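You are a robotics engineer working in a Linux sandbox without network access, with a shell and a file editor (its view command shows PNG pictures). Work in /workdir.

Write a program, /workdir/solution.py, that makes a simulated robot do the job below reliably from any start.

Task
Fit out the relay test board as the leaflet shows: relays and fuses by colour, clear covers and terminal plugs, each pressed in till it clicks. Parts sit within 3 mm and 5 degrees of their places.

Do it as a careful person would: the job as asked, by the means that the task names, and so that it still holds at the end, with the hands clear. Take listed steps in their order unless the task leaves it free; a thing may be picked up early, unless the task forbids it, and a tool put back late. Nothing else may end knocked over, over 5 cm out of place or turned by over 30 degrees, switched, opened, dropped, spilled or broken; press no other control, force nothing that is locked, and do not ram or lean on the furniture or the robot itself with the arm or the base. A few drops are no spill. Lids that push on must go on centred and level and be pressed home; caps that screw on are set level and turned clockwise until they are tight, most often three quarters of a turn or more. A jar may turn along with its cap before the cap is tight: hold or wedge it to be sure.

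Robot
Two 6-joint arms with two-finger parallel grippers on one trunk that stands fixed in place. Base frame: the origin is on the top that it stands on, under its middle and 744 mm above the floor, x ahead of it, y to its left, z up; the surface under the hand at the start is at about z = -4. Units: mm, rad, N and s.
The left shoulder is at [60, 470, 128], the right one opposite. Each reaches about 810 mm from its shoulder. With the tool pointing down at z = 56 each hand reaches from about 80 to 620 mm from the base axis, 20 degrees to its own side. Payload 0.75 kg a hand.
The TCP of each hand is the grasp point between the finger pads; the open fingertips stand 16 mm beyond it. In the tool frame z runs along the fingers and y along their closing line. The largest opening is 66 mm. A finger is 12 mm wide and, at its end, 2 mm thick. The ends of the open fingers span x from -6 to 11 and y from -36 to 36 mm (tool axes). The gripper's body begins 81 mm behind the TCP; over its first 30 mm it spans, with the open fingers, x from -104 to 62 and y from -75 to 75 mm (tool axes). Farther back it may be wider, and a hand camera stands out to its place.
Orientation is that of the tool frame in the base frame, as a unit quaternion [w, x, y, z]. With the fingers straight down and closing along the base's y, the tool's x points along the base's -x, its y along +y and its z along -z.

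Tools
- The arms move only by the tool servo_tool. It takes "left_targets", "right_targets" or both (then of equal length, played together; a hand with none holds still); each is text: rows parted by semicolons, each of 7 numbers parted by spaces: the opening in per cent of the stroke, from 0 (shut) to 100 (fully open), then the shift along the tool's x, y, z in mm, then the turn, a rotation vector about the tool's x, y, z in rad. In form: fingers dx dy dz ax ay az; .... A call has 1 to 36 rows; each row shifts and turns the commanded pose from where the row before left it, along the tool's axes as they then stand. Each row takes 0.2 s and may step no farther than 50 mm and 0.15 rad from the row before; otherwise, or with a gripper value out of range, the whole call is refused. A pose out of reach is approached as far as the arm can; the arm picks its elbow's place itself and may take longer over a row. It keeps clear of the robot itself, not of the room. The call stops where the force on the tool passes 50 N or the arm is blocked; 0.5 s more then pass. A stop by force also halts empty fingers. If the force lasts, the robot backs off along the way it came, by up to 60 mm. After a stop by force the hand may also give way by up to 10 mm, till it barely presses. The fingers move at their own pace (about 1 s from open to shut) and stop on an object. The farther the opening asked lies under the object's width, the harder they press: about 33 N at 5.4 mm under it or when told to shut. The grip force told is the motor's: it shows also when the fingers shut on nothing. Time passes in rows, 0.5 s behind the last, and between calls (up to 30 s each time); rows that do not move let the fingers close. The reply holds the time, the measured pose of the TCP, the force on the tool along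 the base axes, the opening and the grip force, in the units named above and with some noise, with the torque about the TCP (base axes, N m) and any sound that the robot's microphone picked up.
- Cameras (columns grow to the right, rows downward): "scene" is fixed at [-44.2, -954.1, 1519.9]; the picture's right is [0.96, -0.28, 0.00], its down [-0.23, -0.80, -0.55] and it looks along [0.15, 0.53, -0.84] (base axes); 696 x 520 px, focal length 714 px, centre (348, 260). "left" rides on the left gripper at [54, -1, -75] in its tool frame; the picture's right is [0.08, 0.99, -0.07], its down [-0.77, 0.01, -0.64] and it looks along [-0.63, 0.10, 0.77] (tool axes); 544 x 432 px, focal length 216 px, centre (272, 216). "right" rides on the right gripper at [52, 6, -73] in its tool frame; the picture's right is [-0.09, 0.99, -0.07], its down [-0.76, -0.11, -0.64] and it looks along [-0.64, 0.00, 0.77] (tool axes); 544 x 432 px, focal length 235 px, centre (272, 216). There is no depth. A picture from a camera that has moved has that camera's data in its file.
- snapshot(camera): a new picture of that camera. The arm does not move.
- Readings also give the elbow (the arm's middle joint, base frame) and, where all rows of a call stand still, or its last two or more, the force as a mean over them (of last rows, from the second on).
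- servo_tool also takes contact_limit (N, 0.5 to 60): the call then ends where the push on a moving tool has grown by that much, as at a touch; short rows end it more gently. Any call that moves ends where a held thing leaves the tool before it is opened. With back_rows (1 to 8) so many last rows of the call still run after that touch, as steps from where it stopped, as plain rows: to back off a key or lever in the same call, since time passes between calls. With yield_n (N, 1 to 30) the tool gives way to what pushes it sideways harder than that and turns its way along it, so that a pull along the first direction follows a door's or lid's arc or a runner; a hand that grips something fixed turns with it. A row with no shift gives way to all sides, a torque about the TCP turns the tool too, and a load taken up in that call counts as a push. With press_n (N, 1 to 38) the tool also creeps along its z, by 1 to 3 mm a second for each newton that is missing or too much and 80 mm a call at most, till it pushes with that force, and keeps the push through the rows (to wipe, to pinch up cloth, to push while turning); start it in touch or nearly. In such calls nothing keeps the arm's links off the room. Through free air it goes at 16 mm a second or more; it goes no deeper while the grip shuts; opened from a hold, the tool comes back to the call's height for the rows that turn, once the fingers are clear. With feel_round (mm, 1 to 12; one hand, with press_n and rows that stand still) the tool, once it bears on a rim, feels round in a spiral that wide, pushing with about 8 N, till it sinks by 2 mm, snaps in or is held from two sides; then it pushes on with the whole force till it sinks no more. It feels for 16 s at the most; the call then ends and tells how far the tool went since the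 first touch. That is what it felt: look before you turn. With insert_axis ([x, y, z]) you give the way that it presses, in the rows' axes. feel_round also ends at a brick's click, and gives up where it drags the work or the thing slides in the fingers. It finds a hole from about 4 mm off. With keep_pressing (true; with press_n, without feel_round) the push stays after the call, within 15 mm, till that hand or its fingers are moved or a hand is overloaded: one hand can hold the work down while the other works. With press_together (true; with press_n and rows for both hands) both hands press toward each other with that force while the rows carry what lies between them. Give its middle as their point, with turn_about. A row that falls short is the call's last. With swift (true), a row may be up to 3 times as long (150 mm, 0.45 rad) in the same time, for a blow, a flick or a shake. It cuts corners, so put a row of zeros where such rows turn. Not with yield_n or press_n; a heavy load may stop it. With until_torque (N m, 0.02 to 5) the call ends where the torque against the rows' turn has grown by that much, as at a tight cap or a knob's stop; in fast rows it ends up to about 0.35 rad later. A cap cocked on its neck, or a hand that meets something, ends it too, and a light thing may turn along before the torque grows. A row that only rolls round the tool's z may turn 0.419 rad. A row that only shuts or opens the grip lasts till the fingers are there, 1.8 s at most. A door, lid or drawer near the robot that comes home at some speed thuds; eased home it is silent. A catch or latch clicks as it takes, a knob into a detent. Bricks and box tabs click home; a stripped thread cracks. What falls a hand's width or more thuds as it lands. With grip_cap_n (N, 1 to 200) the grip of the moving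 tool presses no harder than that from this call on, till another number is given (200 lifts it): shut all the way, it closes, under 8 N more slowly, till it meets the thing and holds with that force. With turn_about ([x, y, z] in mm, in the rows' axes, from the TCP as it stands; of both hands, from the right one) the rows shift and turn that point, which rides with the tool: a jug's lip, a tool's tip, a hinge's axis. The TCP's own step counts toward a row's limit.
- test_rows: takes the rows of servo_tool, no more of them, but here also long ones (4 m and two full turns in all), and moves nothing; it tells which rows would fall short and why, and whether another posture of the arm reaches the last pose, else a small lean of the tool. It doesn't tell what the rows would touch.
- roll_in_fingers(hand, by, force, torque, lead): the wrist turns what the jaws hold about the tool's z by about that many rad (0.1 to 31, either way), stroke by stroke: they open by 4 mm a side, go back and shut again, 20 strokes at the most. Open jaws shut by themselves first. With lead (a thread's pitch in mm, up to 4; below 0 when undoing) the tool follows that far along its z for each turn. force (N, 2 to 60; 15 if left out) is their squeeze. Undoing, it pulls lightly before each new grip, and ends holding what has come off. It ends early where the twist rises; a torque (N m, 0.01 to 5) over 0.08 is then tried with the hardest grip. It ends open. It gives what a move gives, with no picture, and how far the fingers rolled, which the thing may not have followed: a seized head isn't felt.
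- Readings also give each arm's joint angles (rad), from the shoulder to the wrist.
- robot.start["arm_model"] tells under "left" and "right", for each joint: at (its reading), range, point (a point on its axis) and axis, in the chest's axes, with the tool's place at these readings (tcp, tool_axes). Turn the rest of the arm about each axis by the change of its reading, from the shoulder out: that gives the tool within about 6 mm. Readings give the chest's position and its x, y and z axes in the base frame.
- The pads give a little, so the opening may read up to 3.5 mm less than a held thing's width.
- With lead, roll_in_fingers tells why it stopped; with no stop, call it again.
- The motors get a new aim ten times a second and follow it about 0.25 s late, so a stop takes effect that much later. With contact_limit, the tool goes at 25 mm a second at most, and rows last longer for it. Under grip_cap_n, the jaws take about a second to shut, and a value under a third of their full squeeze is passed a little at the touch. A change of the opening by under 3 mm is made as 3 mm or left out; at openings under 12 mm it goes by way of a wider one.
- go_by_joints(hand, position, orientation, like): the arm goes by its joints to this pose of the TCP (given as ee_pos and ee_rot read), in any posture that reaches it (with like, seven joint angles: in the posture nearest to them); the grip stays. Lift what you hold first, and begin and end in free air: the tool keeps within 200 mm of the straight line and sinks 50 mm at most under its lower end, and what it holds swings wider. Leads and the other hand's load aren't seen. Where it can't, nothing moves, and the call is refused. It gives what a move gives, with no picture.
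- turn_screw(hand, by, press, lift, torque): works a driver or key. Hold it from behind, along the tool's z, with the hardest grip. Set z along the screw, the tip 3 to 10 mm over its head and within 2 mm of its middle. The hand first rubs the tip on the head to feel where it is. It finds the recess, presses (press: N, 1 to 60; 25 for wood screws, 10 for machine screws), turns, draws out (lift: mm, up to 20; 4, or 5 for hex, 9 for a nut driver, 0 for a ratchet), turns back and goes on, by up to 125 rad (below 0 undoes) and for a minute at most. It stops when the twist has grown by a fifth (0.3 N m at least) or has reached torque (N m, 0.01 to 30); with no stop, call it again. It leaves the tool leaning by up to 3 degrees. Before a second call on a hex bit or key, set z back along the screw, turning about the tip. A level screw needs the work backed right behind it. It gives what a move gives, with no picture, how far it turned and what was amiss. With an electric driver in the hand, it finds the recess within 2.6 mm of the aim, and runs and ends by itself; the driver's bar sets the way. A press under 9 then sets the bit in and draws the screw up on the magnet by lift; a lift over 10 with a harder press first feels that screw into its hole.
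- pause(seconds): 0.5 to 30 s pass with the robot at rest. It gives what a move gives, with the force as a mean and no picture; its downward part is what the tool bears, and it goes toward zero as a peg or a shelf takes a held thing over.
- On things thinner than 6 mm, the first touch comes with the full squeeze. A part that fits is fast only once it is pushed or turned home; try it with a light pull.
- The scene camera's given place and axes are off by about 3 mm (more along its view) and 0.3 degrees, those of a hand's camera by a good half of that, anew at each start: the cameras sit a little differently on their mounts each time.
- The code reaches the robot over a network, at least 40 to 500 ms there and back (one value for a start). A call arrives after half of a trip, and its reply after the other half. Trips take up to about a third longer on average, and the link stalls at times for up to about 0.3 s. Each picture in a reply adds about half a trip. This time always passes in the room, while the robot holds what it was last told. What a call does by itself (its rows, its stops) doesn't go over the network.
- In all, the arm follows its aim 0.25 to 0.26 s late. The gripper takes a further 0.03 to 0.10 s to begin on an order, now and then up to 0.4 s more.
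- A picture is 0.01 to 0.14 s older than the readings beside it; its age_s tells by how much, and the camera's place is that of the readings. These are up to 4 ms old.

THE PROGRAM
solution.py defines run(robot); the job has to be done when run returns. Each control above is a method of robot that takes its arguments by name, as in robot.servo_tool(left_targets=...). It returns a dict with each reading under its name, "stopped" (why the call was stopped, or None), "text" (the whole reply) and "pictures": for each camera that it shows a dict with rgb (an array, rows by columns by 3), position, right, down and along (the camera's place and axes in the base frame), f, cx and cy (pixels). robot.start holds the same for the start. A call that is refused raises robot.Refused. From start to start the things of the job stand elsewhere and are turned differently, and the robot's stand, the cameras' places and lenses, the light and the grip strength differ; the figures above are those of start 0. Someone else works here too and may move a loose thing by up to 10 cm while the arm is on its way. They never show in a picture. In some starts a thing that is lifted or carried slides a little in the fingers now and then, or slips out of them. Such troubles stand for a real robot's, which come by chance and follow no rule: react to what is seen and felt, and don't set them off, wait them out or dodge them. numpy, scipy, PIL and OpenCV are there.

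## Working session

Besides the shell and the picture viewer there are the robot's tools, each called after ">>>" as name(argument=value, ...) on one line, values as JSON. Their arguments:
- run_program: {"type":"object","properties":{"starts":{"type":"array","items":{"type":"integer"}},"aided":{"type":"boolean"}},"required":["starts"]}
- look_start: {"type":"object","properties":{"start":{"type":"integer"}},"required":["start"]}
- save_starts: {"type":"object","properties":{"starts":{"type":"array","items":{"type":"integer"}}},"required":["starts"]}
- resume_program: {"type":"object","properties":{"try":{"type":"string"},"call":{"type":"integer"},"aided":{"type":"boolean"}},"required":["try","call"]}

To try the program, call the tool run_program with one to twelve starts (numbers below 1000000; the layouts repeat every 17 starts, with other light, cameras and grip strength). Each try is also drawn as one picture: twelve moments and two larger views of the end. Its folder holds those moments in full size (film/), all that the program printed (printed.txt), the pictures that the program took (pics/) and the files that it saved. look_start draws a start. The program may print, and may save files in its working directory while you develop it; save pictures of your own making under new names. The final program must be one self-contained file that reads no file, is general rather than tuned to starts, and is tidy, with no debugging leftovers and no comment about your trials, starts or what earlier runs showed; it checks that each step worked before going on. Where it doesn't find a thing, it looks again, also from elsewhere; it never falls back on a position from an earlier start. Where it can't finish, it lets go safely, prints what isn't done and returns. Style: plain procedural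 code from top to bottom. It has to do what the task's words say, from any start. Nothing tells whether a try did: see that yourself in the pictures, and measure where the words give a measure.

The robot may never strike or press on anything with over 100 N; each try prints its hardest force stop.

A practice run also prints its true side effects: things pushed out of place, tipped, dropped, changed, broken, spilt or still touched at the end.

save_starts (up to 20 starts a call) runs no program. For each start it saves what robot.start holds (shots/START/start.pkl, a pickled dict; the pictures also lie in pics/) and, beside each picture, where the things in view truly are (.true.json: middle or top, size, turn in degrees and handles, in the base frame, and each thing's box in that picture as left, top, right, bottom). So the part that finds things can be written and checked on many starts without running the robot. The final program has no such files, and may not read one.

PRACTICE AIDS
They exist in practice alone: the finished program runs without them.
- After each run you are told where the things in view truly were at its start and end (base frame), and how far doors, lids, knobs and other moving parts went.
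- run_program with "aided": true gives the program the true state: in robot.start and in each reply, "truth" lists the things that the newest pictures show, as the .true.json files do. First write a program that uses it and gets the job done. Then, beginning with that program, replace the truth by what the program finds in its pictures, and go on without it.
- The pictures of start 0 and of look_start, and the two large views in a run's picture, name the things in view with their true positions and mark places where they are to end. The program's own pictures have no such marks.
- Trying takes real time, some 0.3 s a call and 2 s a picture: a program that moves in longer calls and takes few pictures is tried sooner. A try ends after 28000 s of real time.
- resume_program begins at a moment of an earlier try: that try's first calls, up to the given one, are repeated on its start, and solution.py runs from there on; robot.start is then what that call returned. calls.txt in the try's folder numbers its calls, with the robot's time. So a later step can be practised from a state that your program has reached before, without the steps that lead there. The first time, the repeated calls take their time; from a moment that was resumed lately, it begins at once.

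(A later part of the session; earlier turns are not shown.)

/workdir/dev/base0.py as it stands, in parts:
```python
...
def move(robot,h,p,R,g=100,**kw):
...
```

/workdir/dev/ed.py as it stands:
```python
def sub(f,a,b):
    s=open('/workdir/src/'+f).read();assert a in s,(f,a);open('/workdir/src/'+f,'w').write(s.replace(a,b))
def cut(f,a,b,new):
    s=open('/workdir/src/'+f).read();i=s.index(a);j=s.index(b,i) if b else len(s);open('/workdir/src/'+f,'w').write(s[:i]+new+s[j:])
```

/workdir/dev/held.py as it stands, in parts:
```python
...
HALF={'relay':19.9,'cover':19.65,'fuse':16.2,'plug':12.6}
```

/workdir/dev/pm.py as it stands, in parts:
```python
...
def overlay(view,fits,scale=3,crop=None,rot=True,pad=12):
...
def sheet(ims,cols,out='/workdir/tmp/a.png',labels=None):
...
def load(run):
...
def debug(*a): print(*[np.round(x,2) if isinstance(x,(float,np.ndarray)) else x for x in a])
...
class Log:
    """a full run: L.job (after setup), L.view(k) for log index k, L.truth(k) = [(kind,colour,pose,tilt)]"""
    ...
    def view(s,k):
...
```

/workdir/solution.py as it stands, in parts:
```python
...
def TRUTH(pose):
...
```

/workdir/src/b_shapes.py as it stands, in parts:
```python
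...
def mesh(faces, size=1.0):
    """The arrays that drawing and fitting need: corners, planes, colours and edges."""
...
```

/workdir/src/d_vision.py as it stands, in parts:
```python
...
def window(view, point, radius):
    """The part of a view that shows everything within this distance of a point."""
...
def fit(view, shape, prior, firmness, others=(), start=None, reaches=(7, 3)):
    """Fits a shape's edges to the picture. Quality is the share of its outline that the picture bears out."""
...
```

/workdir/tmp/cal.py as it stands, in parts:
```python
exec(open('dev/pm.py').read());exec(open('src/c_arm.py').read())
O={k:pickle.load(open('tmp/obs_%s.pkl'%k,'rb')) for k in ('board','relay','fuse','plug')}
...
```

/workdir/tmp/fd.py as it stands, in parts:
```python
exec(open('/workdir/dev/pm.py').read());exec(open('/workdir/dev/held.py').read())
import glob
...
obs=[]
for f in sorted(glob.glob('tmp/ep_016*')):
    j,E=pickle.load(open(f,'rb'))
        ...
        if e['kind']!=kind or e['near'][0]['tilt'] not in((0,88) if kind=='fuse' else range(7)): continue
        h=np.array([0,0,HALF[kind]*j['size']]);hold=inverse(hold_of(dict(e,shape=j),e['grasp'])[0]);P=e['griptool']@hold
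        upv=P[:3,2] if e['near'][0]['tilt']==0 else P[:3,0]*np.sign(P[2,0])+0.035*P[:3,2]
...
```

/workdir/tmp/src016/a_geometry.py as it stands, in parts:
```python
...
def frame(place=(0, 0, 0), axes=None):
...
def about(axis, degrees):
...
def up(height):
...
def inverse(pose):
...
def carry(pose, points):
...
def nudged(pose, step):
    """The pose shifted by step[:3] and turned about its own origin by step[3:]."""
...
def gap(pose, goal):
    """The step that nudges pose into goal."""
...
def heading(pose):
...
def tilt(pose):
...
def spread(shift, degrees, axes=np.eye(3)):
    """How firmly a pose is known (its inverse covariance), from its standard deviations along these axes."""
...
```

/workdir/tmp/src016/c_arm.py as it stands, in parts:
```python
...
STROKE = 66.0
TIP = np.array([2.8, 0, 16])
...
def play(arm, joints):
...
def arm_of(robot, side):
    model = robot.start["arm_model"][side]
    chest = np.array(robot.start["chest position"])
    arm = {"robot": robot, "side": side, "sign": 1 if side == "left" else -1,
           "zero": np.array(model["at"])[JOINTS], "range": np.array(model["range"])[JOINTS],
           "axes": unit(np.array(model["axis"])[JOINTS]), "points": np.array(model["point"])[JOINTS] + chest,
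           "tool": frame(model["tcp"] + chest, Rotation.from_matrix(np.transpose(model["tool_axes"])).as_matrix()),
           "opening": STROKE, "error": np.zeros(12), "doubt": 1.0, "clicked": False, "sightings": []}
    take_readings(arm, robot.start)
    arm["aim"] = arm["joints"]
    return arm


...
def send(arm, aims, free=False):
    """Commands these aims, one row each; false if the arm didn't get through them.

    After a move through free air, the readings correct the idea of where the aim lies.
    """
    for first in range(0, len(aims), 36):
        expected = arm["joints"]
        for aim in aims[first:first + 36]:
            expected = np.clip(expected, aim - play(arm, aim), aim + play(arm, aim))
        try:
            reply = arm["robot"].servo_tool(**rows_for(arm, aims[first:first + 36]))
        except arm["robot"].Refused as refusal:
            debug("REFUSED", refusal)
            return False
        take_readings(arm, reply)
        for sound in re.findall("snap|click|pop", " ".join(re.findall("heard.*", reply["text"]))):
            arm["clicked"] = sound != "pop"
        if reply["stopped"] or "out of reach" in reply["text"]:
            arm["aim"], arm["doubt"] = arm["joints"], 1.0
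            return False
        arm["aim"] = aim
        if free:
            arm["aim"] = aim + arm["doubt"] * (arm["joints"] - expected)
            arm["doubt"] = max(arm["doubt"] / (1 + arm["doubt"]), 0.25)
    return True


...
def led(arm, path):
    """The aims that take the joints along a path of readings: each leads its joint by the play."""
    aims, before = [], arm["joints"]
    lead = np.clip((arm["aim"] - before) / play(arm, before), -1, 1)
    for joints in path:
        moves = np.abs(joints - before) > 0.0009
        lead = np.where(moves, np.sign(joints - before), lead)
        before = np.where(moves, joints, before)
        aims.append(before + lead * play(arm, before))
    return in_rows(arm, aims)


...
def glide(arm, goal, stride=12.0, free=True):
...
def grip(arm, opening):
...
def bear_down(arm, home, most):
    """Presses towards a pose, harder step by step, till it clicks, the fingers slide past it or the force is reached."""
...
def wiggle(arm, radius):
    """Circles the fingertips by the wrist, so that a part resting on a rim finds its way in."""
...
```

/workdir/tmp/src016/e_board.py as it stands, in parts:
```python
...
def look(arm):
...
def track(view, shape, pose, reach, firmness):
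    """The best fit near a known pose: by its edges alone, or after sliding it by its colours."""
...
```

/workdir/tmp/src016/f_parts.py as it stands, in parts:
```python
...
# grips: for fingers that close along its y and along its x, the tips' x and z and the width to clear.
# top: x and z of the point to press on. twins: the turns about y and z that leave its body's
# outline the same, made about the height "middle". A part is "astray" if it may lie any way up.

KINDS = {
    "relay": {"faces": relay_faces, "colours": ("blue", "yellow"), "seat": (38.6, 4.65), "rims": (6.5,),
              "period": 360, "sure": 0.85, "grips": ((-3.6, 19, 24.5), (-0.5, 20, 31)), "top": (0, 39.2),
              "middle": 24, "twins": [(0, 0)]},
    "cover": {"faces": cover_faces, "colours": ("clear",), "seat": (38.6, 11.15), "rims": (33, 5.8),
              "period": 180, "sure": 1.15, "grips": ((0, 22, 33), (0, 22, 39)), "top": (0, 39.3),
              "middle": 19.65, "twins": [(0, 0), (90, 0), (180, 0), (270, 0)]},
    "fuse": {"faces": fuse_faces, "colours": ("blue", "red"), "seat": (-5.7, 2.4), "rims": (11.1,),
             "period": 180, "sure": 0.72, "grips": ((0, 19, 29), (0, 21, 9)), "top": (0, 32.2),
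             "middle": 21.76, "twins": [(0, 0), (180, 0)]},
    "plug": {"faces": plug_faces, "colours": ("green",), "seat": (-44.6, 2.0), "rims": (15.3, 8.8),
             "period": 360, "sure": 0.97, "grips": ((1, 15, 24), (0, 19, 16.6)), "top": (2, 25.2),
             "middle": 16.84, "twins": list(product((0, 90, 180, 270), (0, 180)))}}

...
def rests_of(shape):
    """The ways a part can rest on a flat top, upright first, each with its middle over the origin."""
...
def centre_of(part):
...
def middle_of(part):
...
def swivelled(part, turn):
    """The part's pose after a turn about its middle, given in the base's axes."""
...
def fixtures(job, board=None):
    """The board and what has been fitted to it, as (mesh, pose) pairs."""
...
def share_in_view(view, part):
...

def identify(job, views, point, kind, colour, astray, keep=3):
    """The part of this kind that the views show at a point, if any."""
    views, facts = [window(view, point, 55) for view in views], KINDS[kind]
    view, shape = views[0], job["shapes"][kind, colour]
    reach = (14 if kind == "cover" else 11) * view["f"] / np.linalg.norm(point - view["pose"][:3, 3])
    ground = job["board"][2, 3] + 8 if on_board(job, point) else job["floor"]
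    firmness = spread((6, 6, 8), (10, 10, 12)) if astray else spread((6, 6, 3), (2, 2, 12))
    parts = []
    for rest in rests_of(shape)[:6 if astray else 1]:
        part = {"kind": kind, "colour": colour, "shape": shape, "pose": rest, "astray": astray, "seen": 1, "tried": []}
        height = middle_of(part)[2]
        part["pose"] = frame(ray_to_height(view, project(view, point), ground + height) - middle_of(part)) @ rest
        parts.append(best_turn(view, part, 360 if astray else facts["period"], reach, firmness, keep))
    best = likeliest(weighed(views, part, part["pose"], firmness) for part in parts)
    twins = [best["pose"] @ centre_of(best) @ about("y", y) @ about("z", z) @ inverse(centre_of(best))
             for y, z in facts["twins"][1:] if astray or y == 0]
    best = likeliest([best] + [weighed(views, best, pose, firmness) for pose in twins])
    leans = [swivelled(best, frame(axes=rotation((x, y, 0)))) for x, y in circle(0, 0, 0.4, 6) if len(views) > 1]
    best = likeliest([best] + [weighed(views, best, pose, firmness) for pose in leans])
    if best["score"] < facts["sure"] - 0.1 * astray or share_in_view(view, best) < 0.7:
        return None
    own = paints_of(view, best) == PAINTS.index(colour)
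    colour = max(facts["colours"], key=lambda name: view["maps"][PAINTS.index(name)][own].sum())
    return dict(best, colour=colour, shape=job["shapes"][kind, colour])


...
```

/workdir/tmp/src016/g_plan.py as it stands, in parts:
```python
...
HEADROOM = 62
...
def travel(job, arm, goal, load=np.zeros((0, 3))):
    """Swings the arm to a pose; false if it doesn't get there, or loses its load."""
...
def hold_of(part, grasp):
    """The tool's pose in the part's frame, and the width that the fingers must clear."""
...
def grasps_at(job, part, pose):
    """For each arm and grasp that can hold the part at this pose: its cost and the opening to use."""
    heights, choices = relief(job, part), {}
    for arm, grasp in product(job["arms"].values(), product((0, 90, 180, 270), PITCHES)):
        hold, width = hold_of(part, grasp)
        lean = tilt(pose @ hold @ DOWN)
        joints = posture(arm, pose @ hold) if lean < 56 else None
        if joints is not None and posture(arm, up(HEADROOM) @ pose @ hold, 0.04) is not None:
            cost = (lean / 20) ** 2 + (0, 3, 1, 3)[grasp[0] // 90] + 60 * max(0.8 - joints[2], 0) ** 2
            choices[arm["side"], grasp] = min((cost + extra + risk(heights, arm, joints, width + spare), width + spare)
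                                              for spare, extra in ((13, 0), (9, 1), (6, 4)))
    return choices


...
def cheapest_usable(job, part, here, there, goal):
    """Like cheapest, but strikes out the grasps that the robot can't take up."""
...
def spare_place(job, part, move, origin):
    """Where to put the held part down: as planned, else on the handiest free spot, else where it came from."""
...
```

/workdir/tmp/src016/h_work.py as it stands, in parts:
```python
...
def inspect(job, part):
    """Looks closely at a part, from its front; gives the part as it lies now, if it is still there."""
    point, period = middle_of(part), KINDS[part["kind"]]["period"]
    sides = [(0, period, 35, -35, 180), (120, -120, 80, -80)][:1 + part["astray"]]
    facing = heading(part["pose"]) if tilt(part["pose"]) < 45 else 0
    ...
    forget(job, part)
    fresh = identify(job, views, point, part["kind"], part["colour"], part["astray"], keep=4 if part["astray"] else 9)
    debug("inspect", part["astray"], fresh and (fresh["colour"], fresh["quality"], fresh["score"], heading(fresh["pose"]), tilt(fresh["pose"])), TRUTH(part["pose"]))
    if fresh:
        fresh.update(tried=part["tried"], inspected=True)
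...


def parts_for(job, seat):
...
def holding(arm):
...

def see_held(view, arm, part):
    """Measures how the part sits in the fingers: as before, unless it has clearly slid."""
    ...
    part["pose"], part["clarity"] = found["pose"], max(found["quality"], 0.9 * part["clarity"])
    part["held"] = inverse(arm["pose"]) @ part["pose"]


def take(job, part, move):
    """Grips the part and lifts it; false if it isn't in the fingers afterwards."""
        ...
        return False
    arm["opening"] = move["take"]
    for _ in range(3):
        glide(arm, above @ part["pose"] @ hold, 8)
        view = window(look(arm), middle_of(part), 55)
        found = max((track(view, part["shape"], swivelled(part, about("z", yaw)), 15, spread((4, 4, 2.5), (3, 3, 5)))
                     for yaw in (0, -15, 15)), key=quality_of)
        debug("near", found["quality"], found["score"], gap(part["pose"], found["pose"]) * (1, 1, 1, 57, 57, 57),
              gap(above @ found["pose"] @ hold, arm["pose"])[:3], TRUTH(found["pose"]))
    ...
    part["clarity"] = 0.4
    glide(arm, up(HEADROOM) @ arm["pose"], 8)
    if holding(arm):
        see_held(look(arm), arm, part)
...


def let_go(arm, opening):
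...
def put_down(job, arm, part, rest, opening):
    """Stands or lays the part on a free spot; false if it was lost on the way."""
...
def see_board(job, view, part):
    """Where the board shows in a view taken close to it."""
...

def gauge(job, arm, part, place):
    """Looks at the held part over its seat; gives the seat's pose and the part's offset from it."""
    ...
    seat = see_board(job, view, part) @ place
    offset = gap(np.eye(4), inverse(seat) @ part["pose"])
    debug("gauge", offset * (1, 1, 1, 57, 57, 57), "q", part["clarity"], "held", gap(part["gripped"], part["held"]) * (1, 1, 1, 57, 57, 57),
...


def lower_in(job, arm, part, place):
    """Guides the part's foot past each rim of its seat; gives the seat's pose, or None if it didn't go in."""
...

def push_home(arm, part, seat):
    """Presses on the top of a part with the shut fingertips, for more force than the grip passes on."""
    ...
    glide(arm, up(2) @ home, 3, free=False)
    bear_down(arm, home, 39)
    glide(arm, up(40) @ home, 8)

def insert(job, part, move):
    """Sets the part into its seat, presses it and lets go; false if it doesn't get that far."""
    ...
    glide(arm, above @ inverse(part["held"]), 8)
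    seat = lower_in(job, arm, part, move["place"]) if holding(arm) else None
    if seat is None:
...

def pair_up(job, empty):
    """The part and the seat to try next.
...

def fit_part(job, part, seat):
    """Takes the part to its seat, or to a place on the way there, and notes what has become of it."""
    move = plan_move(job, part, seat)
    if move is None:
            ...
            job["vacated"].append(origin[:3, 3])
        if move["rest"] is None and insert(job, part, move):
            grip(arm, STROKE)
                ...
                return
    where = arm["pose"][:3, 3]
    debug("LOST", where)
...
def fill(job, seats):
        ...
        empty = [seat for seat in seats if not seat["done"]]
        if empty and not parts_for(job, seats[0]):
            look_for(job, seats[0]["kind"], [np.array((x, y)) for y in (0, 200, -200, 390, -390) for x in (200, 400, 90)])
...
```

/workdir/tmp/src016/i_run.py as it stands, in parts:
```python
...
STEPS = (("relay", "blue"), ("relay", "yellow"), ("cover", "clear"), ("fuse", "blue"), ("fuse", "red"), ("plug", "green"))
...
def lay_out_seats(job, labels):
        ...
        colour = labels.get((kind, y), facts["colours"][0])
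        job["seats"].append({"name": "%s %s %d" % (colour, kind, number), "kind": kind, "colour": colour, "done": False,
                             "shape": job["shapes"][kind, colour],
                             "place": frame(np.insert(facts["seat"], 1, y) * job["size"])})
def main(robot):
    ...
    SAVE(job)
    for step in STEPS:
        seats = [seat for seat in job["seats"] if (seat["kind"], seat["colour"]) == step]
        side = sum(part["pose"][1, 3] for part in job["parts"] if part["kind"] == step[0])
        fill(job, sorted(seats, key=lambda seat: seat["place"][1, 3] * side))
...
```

```bash
cd /workdir && cat > dev/ev.py <<'E'
# ev.py RUN... : parts that moved while not in the fingers
exec(open('/workdir/dev/pm.py').read())
for run in sys.argv[1:]:
    L=pickle.load(open('/workdir/runs/%s/log.pkl'%run,'rb'));known=[];out=[];hands=[];last=L[0][1]
    for k,(t,r) in enumerate(L):
        if 'left_width' in r:
            last=r;hands+=[np.array(r[s+'_ee_pos']) for s in('left','right') if r[s+'_grip_force']>5 and r[s+'_width']>3]
        if t!='snap': continue
        for u in r.get('truth',[]):
            c=np.array(u['centre'])
            if any(q['name']==u['name'] and np.linalg.norm(c-q['centre'])<2.5 and abs(q['tilt']-u['tilt'])<5 for q in known): continue
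            known.append(u)
            if k>52 and not any(np.linalg.norm(c-h)<30 for h in hands[-3:]): out.append('%d %s %s t%d'%(k,u['name'],c.astype(int),u['tilt']))
    print(run,'; '.join(out))
E
python dev/ev.py 016_start{0,3,5,7,8,12,13,16} 013_start{2,4}; python - <<'E'
exec(open('/workdir/dev/pm.py').read())
L=Log('016_start8');j=L.job;ims=[]
for k in (55,84):
    v=L.view(k);p=np.array([238,224,20.]);KINDS['relay']['sure']=0;f=identify(j,[v],p,'relay','blue',False,9);print(f and (f['quality'],f['score'],heading(f['pose']),share_in_view(v,f)))
    ims+=[overlay(v,[f] if f else [],1)]
print([(p['kind'],p['colour'],middle_of(p),heading(p['pose'])) for p in j['parts'][:4]])
sheet(ims,2)
E
```

```text
016_start0 309 fuse tray [ 281 -306    4] t0; 342 red fuse [ 314 -346   16] t0; 365 fuse tray [ 279 -308    4] t0; 369 red fuse [ 268 -394    4] t88; 369 terminal plug [ 212 -366   12] t4; 399 terminal plug [ 260 -222   12] t4; 560 terminal plug [ 227 -320   12] t4; 560 terminal plug [ 212 -369   12] t4; 586 terminal plug [ 257 -227   12] t4; 586 terminal plug [ 210 -372   12] t4; 612 terminal plug [ 255 -229   12] t4
016_start3 519 terminal plug [  90 -225   10] t4; 519 terminal plug [  60 -266   10] t4
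016_start5 447 terminal plug [282 383   8] t4; 447 terminal plug [278 328   8] t3; 447 fuse tray [324 297  -1] t0; 459 terminal plug [273 274   8] t4; 499 fuse tray [322 299  -1] t0
016_start7 379 red fuse [271 211   2] t88; 391 red fuse [244 270  15] t0; 391 red fuse [243 323  15] t0; 391 terminal plug [342 167  11] t4; 391 terminal plug [340 220  11] t4; 391 terminal plug [339 273  11] t4; 391 terminal plug [337 326  11] t4; 541 terminal plug [337 275  11] t4; 572 terminal plug [335 329  11] t4
016_start8 207 relay cover [245 200  16] t0; 333 fuse tray [ 288 -335   -1] t0; 501 terminal plug [ 249 -244    9] t4; 501 terminal plug [ 223 -413    9] t4; 501 fuse tray [ 286 -337   -1] t0
016_start12 297 terminal plug [ 132 -219   13] t4; 344 terminal plug [ 170 -252   13] t3; 344 terminal plug [ 247 -319   13] t4; 360 fuse tray [ 219 -235    4] t0; 369 terminal plug [ 208 -286   13] t3; 427 terminal plug [ 245 -321   13] t4; 427 fuse tray [ 217 -237    4] t0; 487 fuse tray [ 215 -240    4] t0
016_start13 451 terminal plug [ 263 -288   13] t4
016_start16 61 blue relay [224 196  20] t0; 151 wire spool [501 518  47] t0; 418 red fuse [ 340 -220   18] t0; 418 terminal plug [ 257 -289   14] t3; 418 terminal plug [ 267 -341   14] t4; 418 fuse tray [ 299 -255    5] t0; 446 terminal plug [ 238 -185   14] t4; 459 terminal plug [ 247 -237   14] t3; 520 terminal plug [ 235 -187   14] t4; 520 fuse tray [ 296 -257    5] t0
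013_start2 323 blue relay [333 369  19] t0; 323 relay cover [372 311  19] t0
013_start4 487 relay cover [260 258  14] t90; 496 relay cover [264 317  14] t0; 703 blue relay [220 293  14] t0; 703 relay cover [265 258  14] t90; 703 relay tray [237 264  -5] t0; 1117 terminal plug [ 153 -334    3] t90; 1138 terminal plug [ 193 -308    8] t0; 1138 fuse tray [ 244 -287   -2] t0
(0.47353580491765374, 0.8280528598298944, -55.76511153976186, 1.0)
(0.49503447443636833, 1.0133515634186772, -56.05039699499708, 1.0)
[('relay', 'blue', array([207.11, 337.63,  18.4 ]), -46.45822539211812), ('relay', 'blue', array([234.41, 227.1 ,  18.27]), -55.48988983036435), ('relay', 'yellow', array([253.25, 142.96,  20.53]), 129.10642801679595), ('relay', 'yellow', array([228.63, 297.47,  16.36]), -157.3448174635246)]
```

View /workdir/tmp/a.png

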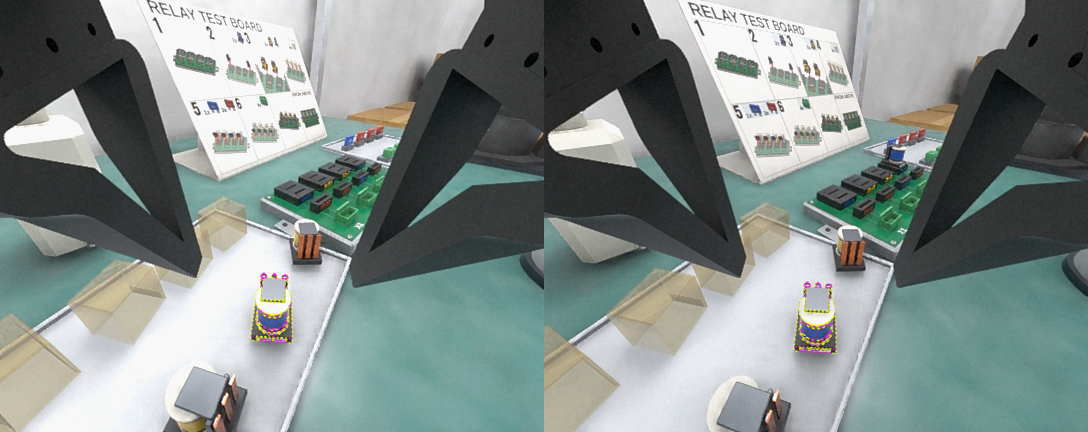

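```bash
cd /workdir && python - <<'E'
exec(open('dev/ed.py').read())
sub('c_arm.py','''        lead = np.where(moves, np.sign(joints - before), lead)
''','''        lead = np.where(moves, np.sign(joints - before), lead)
        aims = aims or [before + 0.8 * lead * play(arm, before)]
''')
sub('f_parts.py','def identify(job, views, point, kind, colour, astray, keep=3):','def identify(job, views, point, kind, colour, astray, expected=False):')
sub('f_parts.py','''    parts = []
    for rest in rests_of(shape)[:6 if astray else 1]:''','''    parts, keep = [], 3 + expected * (1 if astray else 6)
    for rest in rests_of(shape) if astray else [about("y", facts["lean"])]:''')
sub('f_parts.py','facts["sure"] - 0.1 * astray or','facts["sure"] - 0.12 * (astray or expected) or')
sub('f_parts.py','spread((6, 6, 3), (2, 2, 12))','spread((6, 6, 3), (1, 1, 12))')
sub('f_parts.py','"middle": 24,','"lean": 0, "middle": 24,')
sub('f_parts.py','"middle": 19.65,','"lean": 0, "middle": 19.65,')
sub('f_parts.py','"middle": 21.76,','"lean": 0, "middle": 22,')
sub('f_parts.py','"middle": 16.84,','"lean": 4, "middle": 17.26,')
sub('f_parts.py','''# top: x and z of the point to press on. twins: the turns about y and z that leave its body's
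# outline the same, made about the height "middle". A part is "astray" if it may lie any way up.''','''# top: x and z of the point to press on. lean: how far it tips back in its tray. twins: the turns about
# y and z, at the height "middle", that leave its body's outline the same.
# A part is "astray" if it may lie any way up.''')
sub('h_work.py','part["astray"], keep=4 if part["astray"] else 9)','part["astray"], expected=True)')
cut('h_work.py','def see_held(','def take(','''def see_near(view, part, inspected):
    """Finds the part from just above it, starting from the pose in which it was inspected."""
    view = window(view, middle_of(part), 55)
    lean = 3 if part["astray"] or part.get("seated") else 0.8
    firmness = spread((4, 4, 2.5), (lean, lean, 8))
    rough = max((track(view, part["shape"], swivelled(part, about("z", yaw)), 15, firmness) for yaw in (0, -15, 15)), key=quality_of)
    prior = nudged(inspected, gap(inspected, rough["pose"]) * (1, 1, 0, 0, 0, 1))
    return dict(fit(view, part["shape"], prior, firmness, start=rough["pose"], reaches=(3, 2)), score=rough["score"])


def note_grip(arm, part, hold):
    """Notes how the part sits in the fingers, which have centred and squared it."""
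    held = inverse(arm["pose"]) @ part["pose"] @ centre_of(part)
    squared = gap(held, inverse(hold) @ centre_of(part)) * (0, 1, 0, 1, 0, part["kind"] != "relay")
    part["held"] = part["gripped"] = nudged(held, squared) @ inverse(centre_of(part))
    part["clarity"] = 0.45


PAR = dict(s=1.5, p=1.5, gain=1.25, drop=0.8)


def see_held(view, arm, part):
    """Measures how the part sits in the fingers: much as it was gripped, unless it has clearly slid."""
    view, shape = window(view, carry(arm["pose"], TIP), 55), part["shape"]
    firm, loose = [spread((shift, 0.5, shift), (1, pitch, 4 if part["kind"] == "relay" else 1.5), arm["pose"])
                   for shift, pitch in ((PAR["s"], PAR["p"]), (6, 10))]
    gripped, before = arm["pose"] @ part["gripped"], arm["pose"] @ part["held"]
    found = max((fit(view, shape, gripped, firm, start=pose, reaches=(4, 2)) for pose in (gripped, before)), key=quality_of)
    guesses = [before]
    if found["quality"] < PAR["drop"] * part["clarity"]:
        guesses = [arm["pose"] @ frame(TIP + (x, 0, z)) @ about("y", pitch) @ frame(-TIP) @ part["held"]
                   for x, z, pitch in product((0, -4, 4), (0, -4, 4, -8, 8), (0, -12, 12))]
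    slid = max((fit(view, shape, pose, loose, reaches=(7, 3, 2)) for pose in guesses), key=quality_of)
    if slid["quality"] > PAR["gain"] * found["quality"]:
        found, part["gripped"] = slid, inverse(arm["pose"]) @ slid["pose"]
    part["pose"], part["clarity"] = found["pose"], max(found["quality"], 0.95 * part["clarity"])
    part["held"] = inverse(arm["pose"]) @ part["pose"]


''')
cut('h_work.py','        view = window(look(arm), middle_of(part), 55)','        debug("near"','        found = see_near(look(arm), part, inspected)\n')
sub('h_work.py','''    arm["opening"] = move["take"]
''','''    arm["opening"], inspected = move["take"], part["pose"]
''')
cut('h_work.py','''    part["held"] = inverse(arm["pose"]) @ part["pose"]
    squared''','    glide(arm, up(HEADROOM) @ arm["pose"], 8)\n    if holding','    note_grip(arm, part, hold)\n')
E
cat > tmp/ch.py <<'E'
exec(open('/workdir/dev/pm.py').read());exec(open('/workdir/dev/held.py').read())
import glob
variants=eval(sys.argv[1]);slip=int(sys.argv[2]);R={i:[] for i in range(len(variants))};P0=dict(PAR)
for f in sorted(glob.glob('tmp/ep_016*')):
    j,E=pickle.load(open(f,'rb'))
    for n,e in enumerate(E):
        kind=e['kind'];t0=e['near'][0]['tilt']
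        if t0>5 and t0!=88 or (e['grasp']==(0,0) and n%2): continue
        shape=mesh(KINDS[kind]['faces'](e['colour']),j['size']);part=dict(kind=kind,shape=shape,astray=t0>5,colour=e['colour']);hold=hold_of(part,e['grasp'])[0]
        h=np.array([0,0,HALF[kind]*j['size']]);P=e['griptool']@inverse(hold);rng=np.random.default_rng(n)
        A=(about('z',heading(P))@about('y',KINDS[kind]['lean']))[:3,:3] if t0<6 else P[:3,:3]
        part['pose']=insp=nudged(frame(carry(P,h)-A@h,A),rng.normal(size=6)*(1.5,1.5,1.5,.012,.012,.03))
        for d in e['near']: d['view']['maps']=d['view']['maps'].astype(np.float32);part['pose']=see_near(d['view'],part,insp)['pose']
        note_grip({'pose':e['griptool']},part,hold)
        S=frame(TIP+rng.uniform(-1,1,3)*(4,0,7))@about('y',rng.uniform(-15,15))@frame(-TIP)
        for i,v in enumerate(variants):
            PAR.update(P0);PAR.update(v);p=dict(part);see_held(e['held']['view'],{'pose':e['held']['tool']},p)
            if slip: p['held']=S@p['held'];p['gripped']=S@p['gripped']
            for m,d in enumerate(e['gauge'][:2 if slip else 5]):
                g0=p['gripped'];see_held(d['view'],{'pose':d['tool']},p);err=carry(p['pose'],h)-d['centre']
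                R[i].append((kind,f[10:-4],d['k'],e['grasp'],np.linalg.norm(err[:2]),err[2],tilt(inverse(d['board'])@p['pose'])-d['tilt'],p['gripped'] is not g0,m))
    del E
for i,v in enumerate(variants):
    print(v)
    for kind in KINDS:
        D=np.array([r[4:8] for r in R[i] if r[0]==kind]);print('  ',kind,len(D),'rms',np.sqrt((D[:,:3]**2).mean(0)),'max',np.abs(D[:,:3]).max(0),'slid',D[:,3].sum())
    print('   bad',' '.join('%s%s:%d%s %.1f/%.1f/%.0f%s'%(r[0][0],r[1][6:],r[2],str(r[3]).replace(' ',''),*r[4:7],'S'*r[7]) for r in R[i] if r[4]>2 or abs(r[5])>3 or abs(r[6])>4)[:900])
E
(python tmp/ch.py "[{},dict(p=3,s=2.5),dict(p=1,s=1),dict(gain=1.15)]" 0 > tmp/o0 2>&1 &  python tmp/ch.py "[{},dict(gain=1.15,drop=.9)]" 1 > tmp/o1 2>&1; wait); cat tmp/o0 tmp/o1
```

```text
{}
   relay 56 rms [0.67 0.82 0.72] max [1.58 2.66 1.41] slid 0.0
   cover 80 rms [0.69 0.68 0.86] max [1.46 1.7  2.07] slid 0.0
   fuse 84 rms [0.89 0.92 1.99] max [ 4.35  4.72 10.01] slid 1.0
   plug 54 rms [0.64 0.68 1.73] max [1.31 2.52 3.65] slid 0.0
   bad f5:395(0,12) 2.9/-4.7/-10 f5:397(0,12) 2.6/-0.9/8 f5:399(0,12) 2.4/-0.6/8 f5:402(0,12) 4.3/-0.4/5
{'p': 3, 's': 2.5}
   relay 56 rms [0.68 0.83 0.73] max [1.73 2.62 1.51] slid 0.0
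   cover 80 rms [0.68 0.67 1.24] max [1.49 1.71 3.92] slid 0.0
   fuse 84 rms [0.9  1.04 2.05] max [4.81 4.17 9.98] slid 1.0
   plug 54 rms [0.65 0.6  1.72] max [1.29 2.1  3.37] slid 0.0
   bad f12:307(0,32) 0.5/3.6/0 f3:430(270,22) 0.4/3.1/0 f5:395(0,12) 2.9/-4.2/-10 f5:397(0,12) 2.4/-0.3/8 f5:399(0,12) 2.1/0.0/8 f5:402(0,12) 4.8/-1.8/6
{'p': 1, 's': 1}
   relay 56 rms [0.65 0.83 0.69] max [1.48 2.64 1.36] slid 0.0
   cover 80 rms [0.69 0.7  0.83] max [1.46 1.73 2.12] slid 0.0
   fuse 84 rms [0.61 0.69 0.81] max [2.03 1.89 2.31] slid 2.0
   plug 54 rms [0.65 0.85 1.75] max [1.41 2.83 3.89] slid 0.0
   bad f7:394(0,-45) 2.0/0.2/2
{'gain': 1.15}
   relay 56 rms [0.67 0.82 0.72] max [1.58 2.66 1.41] slid 0.0
   cover 80 rms [0.69 0.68 0.86] max [1.46 1.7  2.07] slid 0.0
   fuse 84 rms [0.82 0.72 1.65] max [2.15 2.14 7.63] slid 3.0
   plug 54 rms [0.64 0.68 1.73] max [1.31 2.52 3.65] slid 0.0
   bad f12:302(0,32) 1.7/0.9/6 f12:305(0,32) 2.1/1.1/3 f12:307(0,32) 1.6/1.6/-8 f3:433(270,22) 1.8/2.1/4
{}
   relay 50 rms [0.69 0.88 0.77] max [1.74 2.67 1.5 ] slid 25.0
   cover 46 rms [0.76 0.67 1.84] max [1.59 1.41 9.42] slid 20.0
   fuse 52 rms [1.07 1.09 3.3 ] max [ 3.01  4.17 11.44] slid 19.0
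   plug 34 rms [0.81 0.66 2.17] max [1.98 1.98 7.29] slid 11.0
   bad c0:187(90,32) 1.1/0.0/-5 c0:266(0,-12) 0.6/1.4/9 f12:300(0,32) 2.7/1.8/6S f12:302(0,32) 2.5/1.0/9 p12:402(180,22) 2.0/0.1/7 f3:425(270,22) 1.7/4.2/0S f3:427(270,22) 1.4/3.4/2 f5:395(0,12) 3.0/-0.5/-11 f5:397(0,12) 2.8/0.2/10 f7:394(0,-45) 2.2/-0.6/10 f7:396(0,-45) 2.2/-0.4/8
{'gain': 1.15, 'drop': 0.9}
   relay 50 rms [0.69 0.88 0.77] max [1.74 2.67 1.5 ] slid 25.0
   cover 46 rms [0.78 0.63 1.2 ] max [1.59 1.39 4.74] slid 22.0
   fuse 52 rms [0.99 1.12 2.8 ] max [ 3.01  4.25 11.44] slid 20.0
   plug 34 rms [0.72 0.66 1.71] max [1.41 1.98 2.93] slid 13.0
   bad c0:187(90,32) 1.1/0.0/-5 f12:300(0,32) 2.7/1.8/6S f12:302(0,32) 2.5/1.0/9 f3:425(270,22) 1.8/4.2/1S f3:427(270,22) 1.5/3.6/3 f5:395(0,12) 3.0/-0.5/-11 f5:397(0,12) 2.8/0.2/10
```

```bash
cd /workdir && python - <<'E'
exec(open('dev/ed.py').read())
sub('h_work.py','PAR = dict(s=1.5, p=1.5, gain=1.25, drop=0.8)','PAR = dict(s=1.1, p=1, gain=1.22, drop=0.88, fix=0)')
sub('h_work.py','def see_held(view, arm, part):','def see_held(view, arm, part, others=()):')
sub('h_work.py','fit(view, shape, gripped, firm, start=pose','fit(view, shape, gripped, firm, others, start=pose')
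sub('h_work.py','fit(view, shape, pose, loose, reaches','fit(view, shape, pose, loose, others, reaches')
sub('f_parts.py','"lean": 4,','"lean": 3,')
s=open('tmp/ch.py').read()
s=s.replace("see_held(d['view'],{'pose':d['tool']},p);","see_held(d['view'],{'pose':d['tool']},p,[(j['plate'],d['board'])]*PAR['fix']);")
open('tmp/ch.py','w').write(s)
E
time (python tmp/ch.py "[{},dict(fix=1)]" 0 > tmp/o0 2>&1 &  python tmp/ch.py "[{},dict(fix=1)]" 1 > tmp/o1 2>&1; wait); cat tmp/o0 tmp/o1
```

```text
{}
   relay 56 rms [0.65 0.82 0.7 ] max [1.48 2.62 1.36] slid 0.0
   cover 80 rms [0.69 0.69 0.82] max [1.45 1.71 2.1 ] slid 0.0
   fuse 84 rms [0.6  0.71 0.84] max [1.94 2.07 2.31] slid 2.0
   plug 54 rms [0.65 0.83 1.65] max [1.4  2.72 3.79] slid 0.0
   bad 
{'fix': 1}
   relay 56 rms [0.59 0.76 0.74] max [1.26 2.25 2.19] slid 0.0
   cover 80 rms [0.69 0.69 0.82] max [1.45 1.71 2.1 ] slid 0.0
   fuse 84 rms [0.6  0.74 0.83] max [1.83 2.12 2.5 ] slid 1.0
   plug 54 rms [0.64 0.84 1.63] max [1.39 2.85 2.48] slid 0.0
   bad 
{}
   relay 50 rms [0.69 0.89 0.77] max [1.73 2.74 1.41] slid 25.0
   cover 46 rms [0.75 0.6  1.33] max [1.5  1.38 4.7 ] slid 23.0
   fuse 52 rms [1.03 1.1  3.01] max [ 3.06  4.08 11.61] slid 20.0
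   plug 34 rms [0.87 0.73 2.29] max [2.21 2.36 8.33] slid 11.0
   bad c0:187(90,32) 1.1/0.0/-5 c0:266(0,-12) 0.6/0.5/4S f12:302(0,32) 1.6/0.9/6 p12:402(180,22) 2.2/0.2/8 f3:425(270,22) 1.7/4.1/1S f3:427(270,22) 1.4/3.6/2 f5:395(0,12) 3.1/-0.4/-12 f5:397(0,12) 2.8/0.3/10 f7:394(0,-45) 2.5/-0.5/10 f7:396(0,-45) 2.5/-0.3/7
{'fix': 1}
   relay 50 rms [0.68 0.87 0.76] max [1.71 2.35 1.43] slid 25.0
   cover 46 rms [0.75 0.6  1.33] max [1.5  1.38 4.7 ] slid 23.0
   fuse 52 rms [0.83 1.25 1.95] max [ 2.52  4.09 10.06] slid 21.0
   plug 34 rms [0.85 0.7  2.4 ] max [2.22 2.3  8.36] slid 9.0
   bad c0:187(90,32) 1.1/0.0/-5 c0:266(0,-12) 0.6/0.5/4S p12:402(180,22) 2.2/0.2/8 f3:318(0,45) 1.5/3.7/-1 f3:425(270,22) 1.7/4.1/0S f3:427(270,22) 1.4/3.5/2 f7:394(0,-45) 2.5/-0.5/10 f7:396(0,-45) 2.5/-0.3/7
real	7m29.385s
user	13m27.603s
sys	0m5.252s
```

```bash
cd /workdir && cat > tmp/ck.py <<'E'
exec(open('/workdir/dev/pm.py').read());exec(open('/workdir/dev/held.py').read())
debug=lambda *a:0
for run in sys.argv[1:]:
    L=Log(run);j=L.job;o=[]
    for l in L.lines:
        w=l.split()
        if w[1]=='===': seat=next(s for s in j['seats'] if s['name']==' '.join(w[3:6]));cl=False
        if 'heard: snap' in l: cl=True
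        if w[1]=='check':
            k=int(w[0]);v=L.view(k)
            board=see_board(j,v,dict(seat,pose=j['board']@seat['place']));P=board@seat['place']
            f=fit(v,seat['shape'],P,spread(.7,4),fixtures(j,up(-2)@board),reaches=(4,3));off=gap(np.eye(4),inverse(P)@f['pose'])
            t=min((t for t in L.L[k][1]['truth'] if t['name'].split()[-1]==seat['kind']),key=lambda t:np.linalg.norm(t['centre']-P[:3,3]))
            o.append('%s%s q%.2f a%.0f/%d'%('' if cl else 'NO ',seat['kind'][0],f['quality'],57*np.linalg.norm(off[3:]),t['tilt']))
            seat['done']=cl
    print(run[-2:],' | '.join(o))
E
(python tmp/ck.py 016_start{0,3,5,7} > tmp/o0 2>&1 &  python tmp/ck.py 016_start{8,12,13,16} > tmp/o1 2>&1; wait); cat tmp/o0 tmp/o1
```

```text
t0 r q0.52 a1/0 | r q0.58 a1/0 | r q0.45 a1/0 | r q0.51 a1/0 | c q0.78 a1/0 | c q0.69 a2/0 | c q0.60 a2/0 | c q0.69 a2/0 | f q0.39 a1/1 | f q0.50 a1/1 | f q0.30 a1/0 | f q0.52 a3/1 | p q0.51 a1/0 | p q0.53 a1/0 | p q0.51 a1/0 | p q0.53 a1/0
t3 r q0.57 a1/0 | r q0.55 a1/0 | r q0.54 a1/0 | r q0.52 a1/0 | c q0.64 a3/0 | c q0.62 a1/0 | c q0.63 a1/0 | c q0.70 a2/0 | f q0.30 a1/1 | NO f q0.08 a0/48 | NO f q0.22 a5/90 | f q0.20 a3/86 | f q0.38 a1/2 | f q0.29 a1/0 | p q0.54 a1/0 | p q0.47 a2/0 | p q0.45 a0/0 | p q0.43 a1/0
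t5 r q0.49 a0/0 | r q0.55 a1/0 | r q0.52 a1/0 | r q0.65 a1/0 | NO c q0.58 a2/0 | c q0.49 a1/0 | c q0.52 a1/0 | c q0.50 a1/0 | c q0.57 a0/0 | f q0.39 a2/1 | f q0.47 a1/0 | f q0.33 a2/1 | f q0.34 a1/0 | p q0.56 a0/0 | p q0.54 a1/0 | p q0.51 a1/0 | p q0.54 a1/0
t7 r q0.51 a2/0 | r q0.52 a1/0 | r q0.54 a1/0 | r q0.50 a0/0 | c q0.55 a1/0 | c q0.37 a1/0 | c q0.49 a1/0 | c q0.44 a1/0 | f q0.51 a2/0 | NO f q0.01 a1/43 | f q0.39 a2/2 | f q0.35 a3/1 | f q0.29 a3/0 | p q0.54 a0/0 | p q0.48 a1/0 | p q0.54 a1/0 | p q0.52 a1/0
t8 r q0.41 a1/0 | r q0.57 a1/0 | r q0.57 a1/0 | r q0.60 a1/0 | c q0.53 a0/0 | c q0.74 a1/0 | c q0.66 a1/0 | c q0.67 a1/0 | f q0.46 a1/0 | f q0.58 a2/0 | f q0.34 a2/0 | f q0.32 a1/0 | p q0.62 a1/0 | p q0.64 a1/0 | p q0.62 a2/0 | p q0.58 a1/0
12 r q0.47 a0/0 | r q0.48 a1/0 | r q0.49 a1/0 | r q0.52 a1/2 | c q0.62 a0/0 | c q0.67 a1/0 | c q0.56 a1/0 | c q0.68 a1/0 | f q0.37 a1/0 | f q0.14 a1/2 | f q0.47 a2/1 | f q0.31 a2/0 | p q0.49 a0/0 | p q0.52 a1/0 | p q0.52 a1/0 | p q0.54 a1/0
13 r q0.53 a1/0 | r q0.50 a1/0 | r q0.53 a1/0 | r q0.58 a1/0 | c q0.79 a0/0 | c q0.64 a0/0 | c q0.65 a0/0 | c q0.68 a1/0 | f q0.47 a1/1 | f q0.39 a0/1 | f q0.41 a1/1 | f q0.41 a1/1 | p q0.52 a0/0 | p q0.59 a2/0 | p q0.53 a1/0 | p q0.59 a2/0
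16 NO r q0.24 a3/13 | r q0.52 a1/0 | r q0.65 a1/0 | r q0.54 a1/0 | r q0.53 a1/0 | c q0.70 a1/0 | c q0.58 a1/0 | c q0.65 a0/0 | c q0.61 a1/0 | f q0.51 a1/0 | f q0.57 a2/1 | f q0.38 a1/0 | f q0.45 a1/0 | p q0.61 a1/0 | p q0.58 a1/0 | p q0.56 a0/0 | p q0.58 a1/0
```

```bash
cd /workdir && python - <<'E'
exec(open('dev/ed.py').read())
sub('c_arm.py','''"clicked": False, "sightings": []}''','''"clicked": False, "sounds": [], "sightings": []}''')
sub('c_arm.py','''            arm["clicked"] = sound != "pop"
''','''            arm["clicked"] = sound != "pop"
            arm["sounds"].append(1 if arm["clicked"] else -1)
''')
cut('h_work.py','PAR = dict','def take(','''def see_held(view, arm, part, others=(), hints=()):
    """Measures how the part sits in the fingers: much as it was gripped, unless it has clearly slid."""
    view, shape = window(view, carry(arm["pose"], TIP), 55), part["shape"]
    firm, loose = [spread((shift, 0.5, shift), (1, pitch, 4 if part["kind"] == "relay" else 1.5), arm["pose"])
                   for shift, pitch in ((1.1, 1), (6, 10))]
    gripped, before = arm["pose"] @ part["gripped"], arm["pose"] @ part["held"]
    found = max((fit(view, shape, gripped, firm, others, pose, (4, 2)) for pose in (gripped, before)), key=quality_of)
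    guesses = [before]
    if found["quality"] < 0.88 * part["clarity"]:
        guesses = [arm["pose"] @ frame(TIP + (x, 0, z)) @ about("y", pitch) @ frame(-TIP) @ part["held"]
                   for x, z, pitch in product((0, -4, 4), (0, -4, 4, -8, 8), (0, -12, 12))]
    slid = max((fit(view, shape, pose, loose, others, reaches=(7, 3, 2)) for pose in [*guesses, *hints]), key=quality_of)
    if slid["quality"] > 1.22 * found["quality"]:
        debug("SLID", found["quality"], slid["quality"], gap(part["gripped"], inverse(arm["pose"]) @ slid["pose"]) * (1, 1, 1, 57, 57, 57))
        found, part["gripped"] = slid, inverse(arm["pose"]) @ slid["pose"]
    part["pose"], part["clarity"] = found["pose"], max(found["quality"], 0.95 * part["clarity"])
    part["held"] = inverse(arm["pose"]) @ part["pose"]


''')
cut('h_work.py','def gauge(','    offset = gap(np.eye(4), inverse(seat) @ part','''def gauge(job, arm, part, place, hints=()):
    """Looks at the held part over its seat; gives the seat's pose and the part's offset from it."""
    view = look(arm)
    board = see_board(job, view, dict(part, pose=arm["pose"] @ part["held"]))
    see_held(view, arm, part, [(job["plate"], board)], hints)
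    seat = board @ place
''')
sub('h_work.py','''def push_home(''','''def press_in(job, arm, part, place):
    """Presses the held part into its seat; gives the seat's pose once it has clicked or stands well inside."""
    rim = KINDS[part["kind"]]["rims"][-1] * job["size"]
    for attempt in range(3):
        seat = lower_in(job, arm, part, place) if holding(arm) else None
        if seat is None:
            return None
        if attempt:
            wiggle(arm, 1 + attempt)
        bear_down(arm, up(seat[2, 3] - part["pose"][2, 3]) @ arm["pose"], 27)
        if arm["clicked"] or not holding(arm):
            return seat
        seat, offset = gauge(job, arm, part, place, [seat @ up(2)])
        if -3 < offset[2] < rim - 2.2 + attempt and np.linalg.norm(offset[:2]) < 3 and np.linalg.norm(offset[3:]) < 0.12:
            return seat
        glide(arm, up(max(rim + 3 - offset[2], 0)) @ arm["pose"], 4)
    return None


def push_home(''')
sub('h_work.py','bear_down(arm, home, 39)','bear_down(arm, home, 43)')
cut('h_work.py','''    seat = lower_in(job, arm, part, move["place"]) if''','def pair_up','''    seat = press_in(job, arm, part, move["place"])
    if seat is None:
        return False
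    let_go(arm, move["leave"])
    if not arm["clicked"]:
        push_home(arm, part, seat)
    part["pose"] = seat
    return True


def check_seat(job, arm, seat):
    """Looks whether a part stands squarely in the seat; gives its pose if so."""
    grip(arm, STROKE)
    view = look(arm)
    board = see_board(job, view, dict(seat, pose=job["board"] @ seat["place"]))
    found = fit(view, seat["shape"], board @ seat["place"], spread((0.7, 0.7, 2), 4), fixtures(job, up(-0.5) @ board), reaches=(5, 3))
    offset = gap(board @ seat["place"], found["pose"])
    debug("check", found["quality"], offset * (1, 1, 1, 57, 57, 57), TRUTH(found["pose"]))
    return board @ seat["place"] if found["quality"] > 0.26 and np.linalg.norm(offset[3:]) < 0.1 else None


def press_again(job, seat):
    """Presses once more on a fitted part; its seat is to be filled anew if it is gone."""
    seat["done"], part = False, dict(seat, pose=job["board"] @ seat["place"])
    grasps = grasps_at(job, part, part["pose"])
    key = cheapest_usable(job, part, grasps, grasps, part["pose"])[1]
    if key and travel(job, job["arms"][key[0]], up(HEADROOM) @ part["pose"] @ hold_of(part, key[1])[0]):
        arm = job["arms"][key[0]]
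        arm["clicked"], pose = False, check_seat(job, arm, seat)
        if pose is None:
            return
        push_home(arm, part, pose)
    seat["done"] = True


def secure(job, place):
    """If more parts are fitted than have clicked and not popped since, presses on those near this place."""
    fitted = [seat for seat in job["seats"] if seat["done"]]
    covered = [seat["channel"] for seat in fitted if seat["kind"] == "cover"]
    exposed = [seat for seat in fitted if seat["kind"] != "relay" or seat["channel"] not in covered]
    for seat in sorted(exposed, key=lambda seat: np.linalg.norm(gap(seat["place"], place)[:2]))[:4]:
        if unclicked(job) > job["unsecured"]:
            press_again(job, seat)
    job["unsecured"] = unclicked(job)


def unclicked(job):
    return sum(seat["done"] for seat in job["seats"]) - sum(sum(arm["sounds"]) for arm in job["arms"].values())


''')
cut('h_work.py','''        if move["rest"] is None and insert''','''    where = arm["pose"]''','''        pops = arm["sounds"].count(-1)
        if move["rest"] is None and insert(job, part, move):
            stands = check_seat(job, arm, seat) is not None
            seat["done"] = arm["clicked"] and (stands or arm["sounds"].count(-1) == pops)
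            if stands and not seat["done"]:
                job["row"] *= -1 if part["kind"] == "cover" and not part["tried"] else 1
                job["parts"].append(dict(part, seated=True, tried=part["tried"] + [seat["name"]]))
            if stands or seat["done"]:
                return
        elif holding(arm):
            glide(arm, up(45 * (move["rest"] is None)) @ arm["pose"], 8)
            if put_down(job, arm, part, spare_place(job, part, move, origin), move["take"]):
                return
''')
sub('h_work.py','''            fit_part(job, part, seat)
''','''            fit_part(job, part, seat)
            secure(job, seat["place"])
''')
sub('i_run.py','''"kind": kind, "colour": colour, "done": False,
                             "shape"''','''"kind": kind, "colour": colour, "done": False,
                             "channel": number, "shape"''')
cut('i_run.py','    for step in STEPS:','        side = sum','''    for step in STEPS * 2:
        bare = [seat["channel"] for seat in job["seats"] if seat["kind"] == "relay" and not seat["done"]]
        seats = [seat for seat in job["seats"] if (seat["kind"], seat["colour"]) == step
                 and not (seat["kind"] == "cover" and seat["channel"] in bare)]
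''')
sub('g_plan.py','''cost = (lean / 20) ** 2 + (0, 3, 1, 3)[grasp[0] // 90] + 60 * max(0.8 - joints[2], 0) ** 2''','''cost = (lean / 20) ** 2 + (0, 3, 1, 3)[grasp[0] // 90] + 60 * max(0.8 - joints[2], 0) ** 2''')
sub('h_work.py','''        if empty and not parts_for(job, seats[0]):''','''        if empty and not parts_for(job, seats[0]):''')
E
python dev/build.py; python -c "import ast;ast.parse(open('/workdir/solution.py').read())"; (python tmp/b.py 0 > tmp/o0 2>&1 &  python tmp/b.py 1 > tmp/o1 2>&1; wait); cat tmp/o0 tmp/o1
```

```text
0 37s []
3 48s []
7 51s []
11 33s []
13 61s []
15 33s []
2 42s []
5 27s []
8 43s ['yaw plug 92']
12 51s []
14 30s []
16 56s ['MISS blue relay']
```

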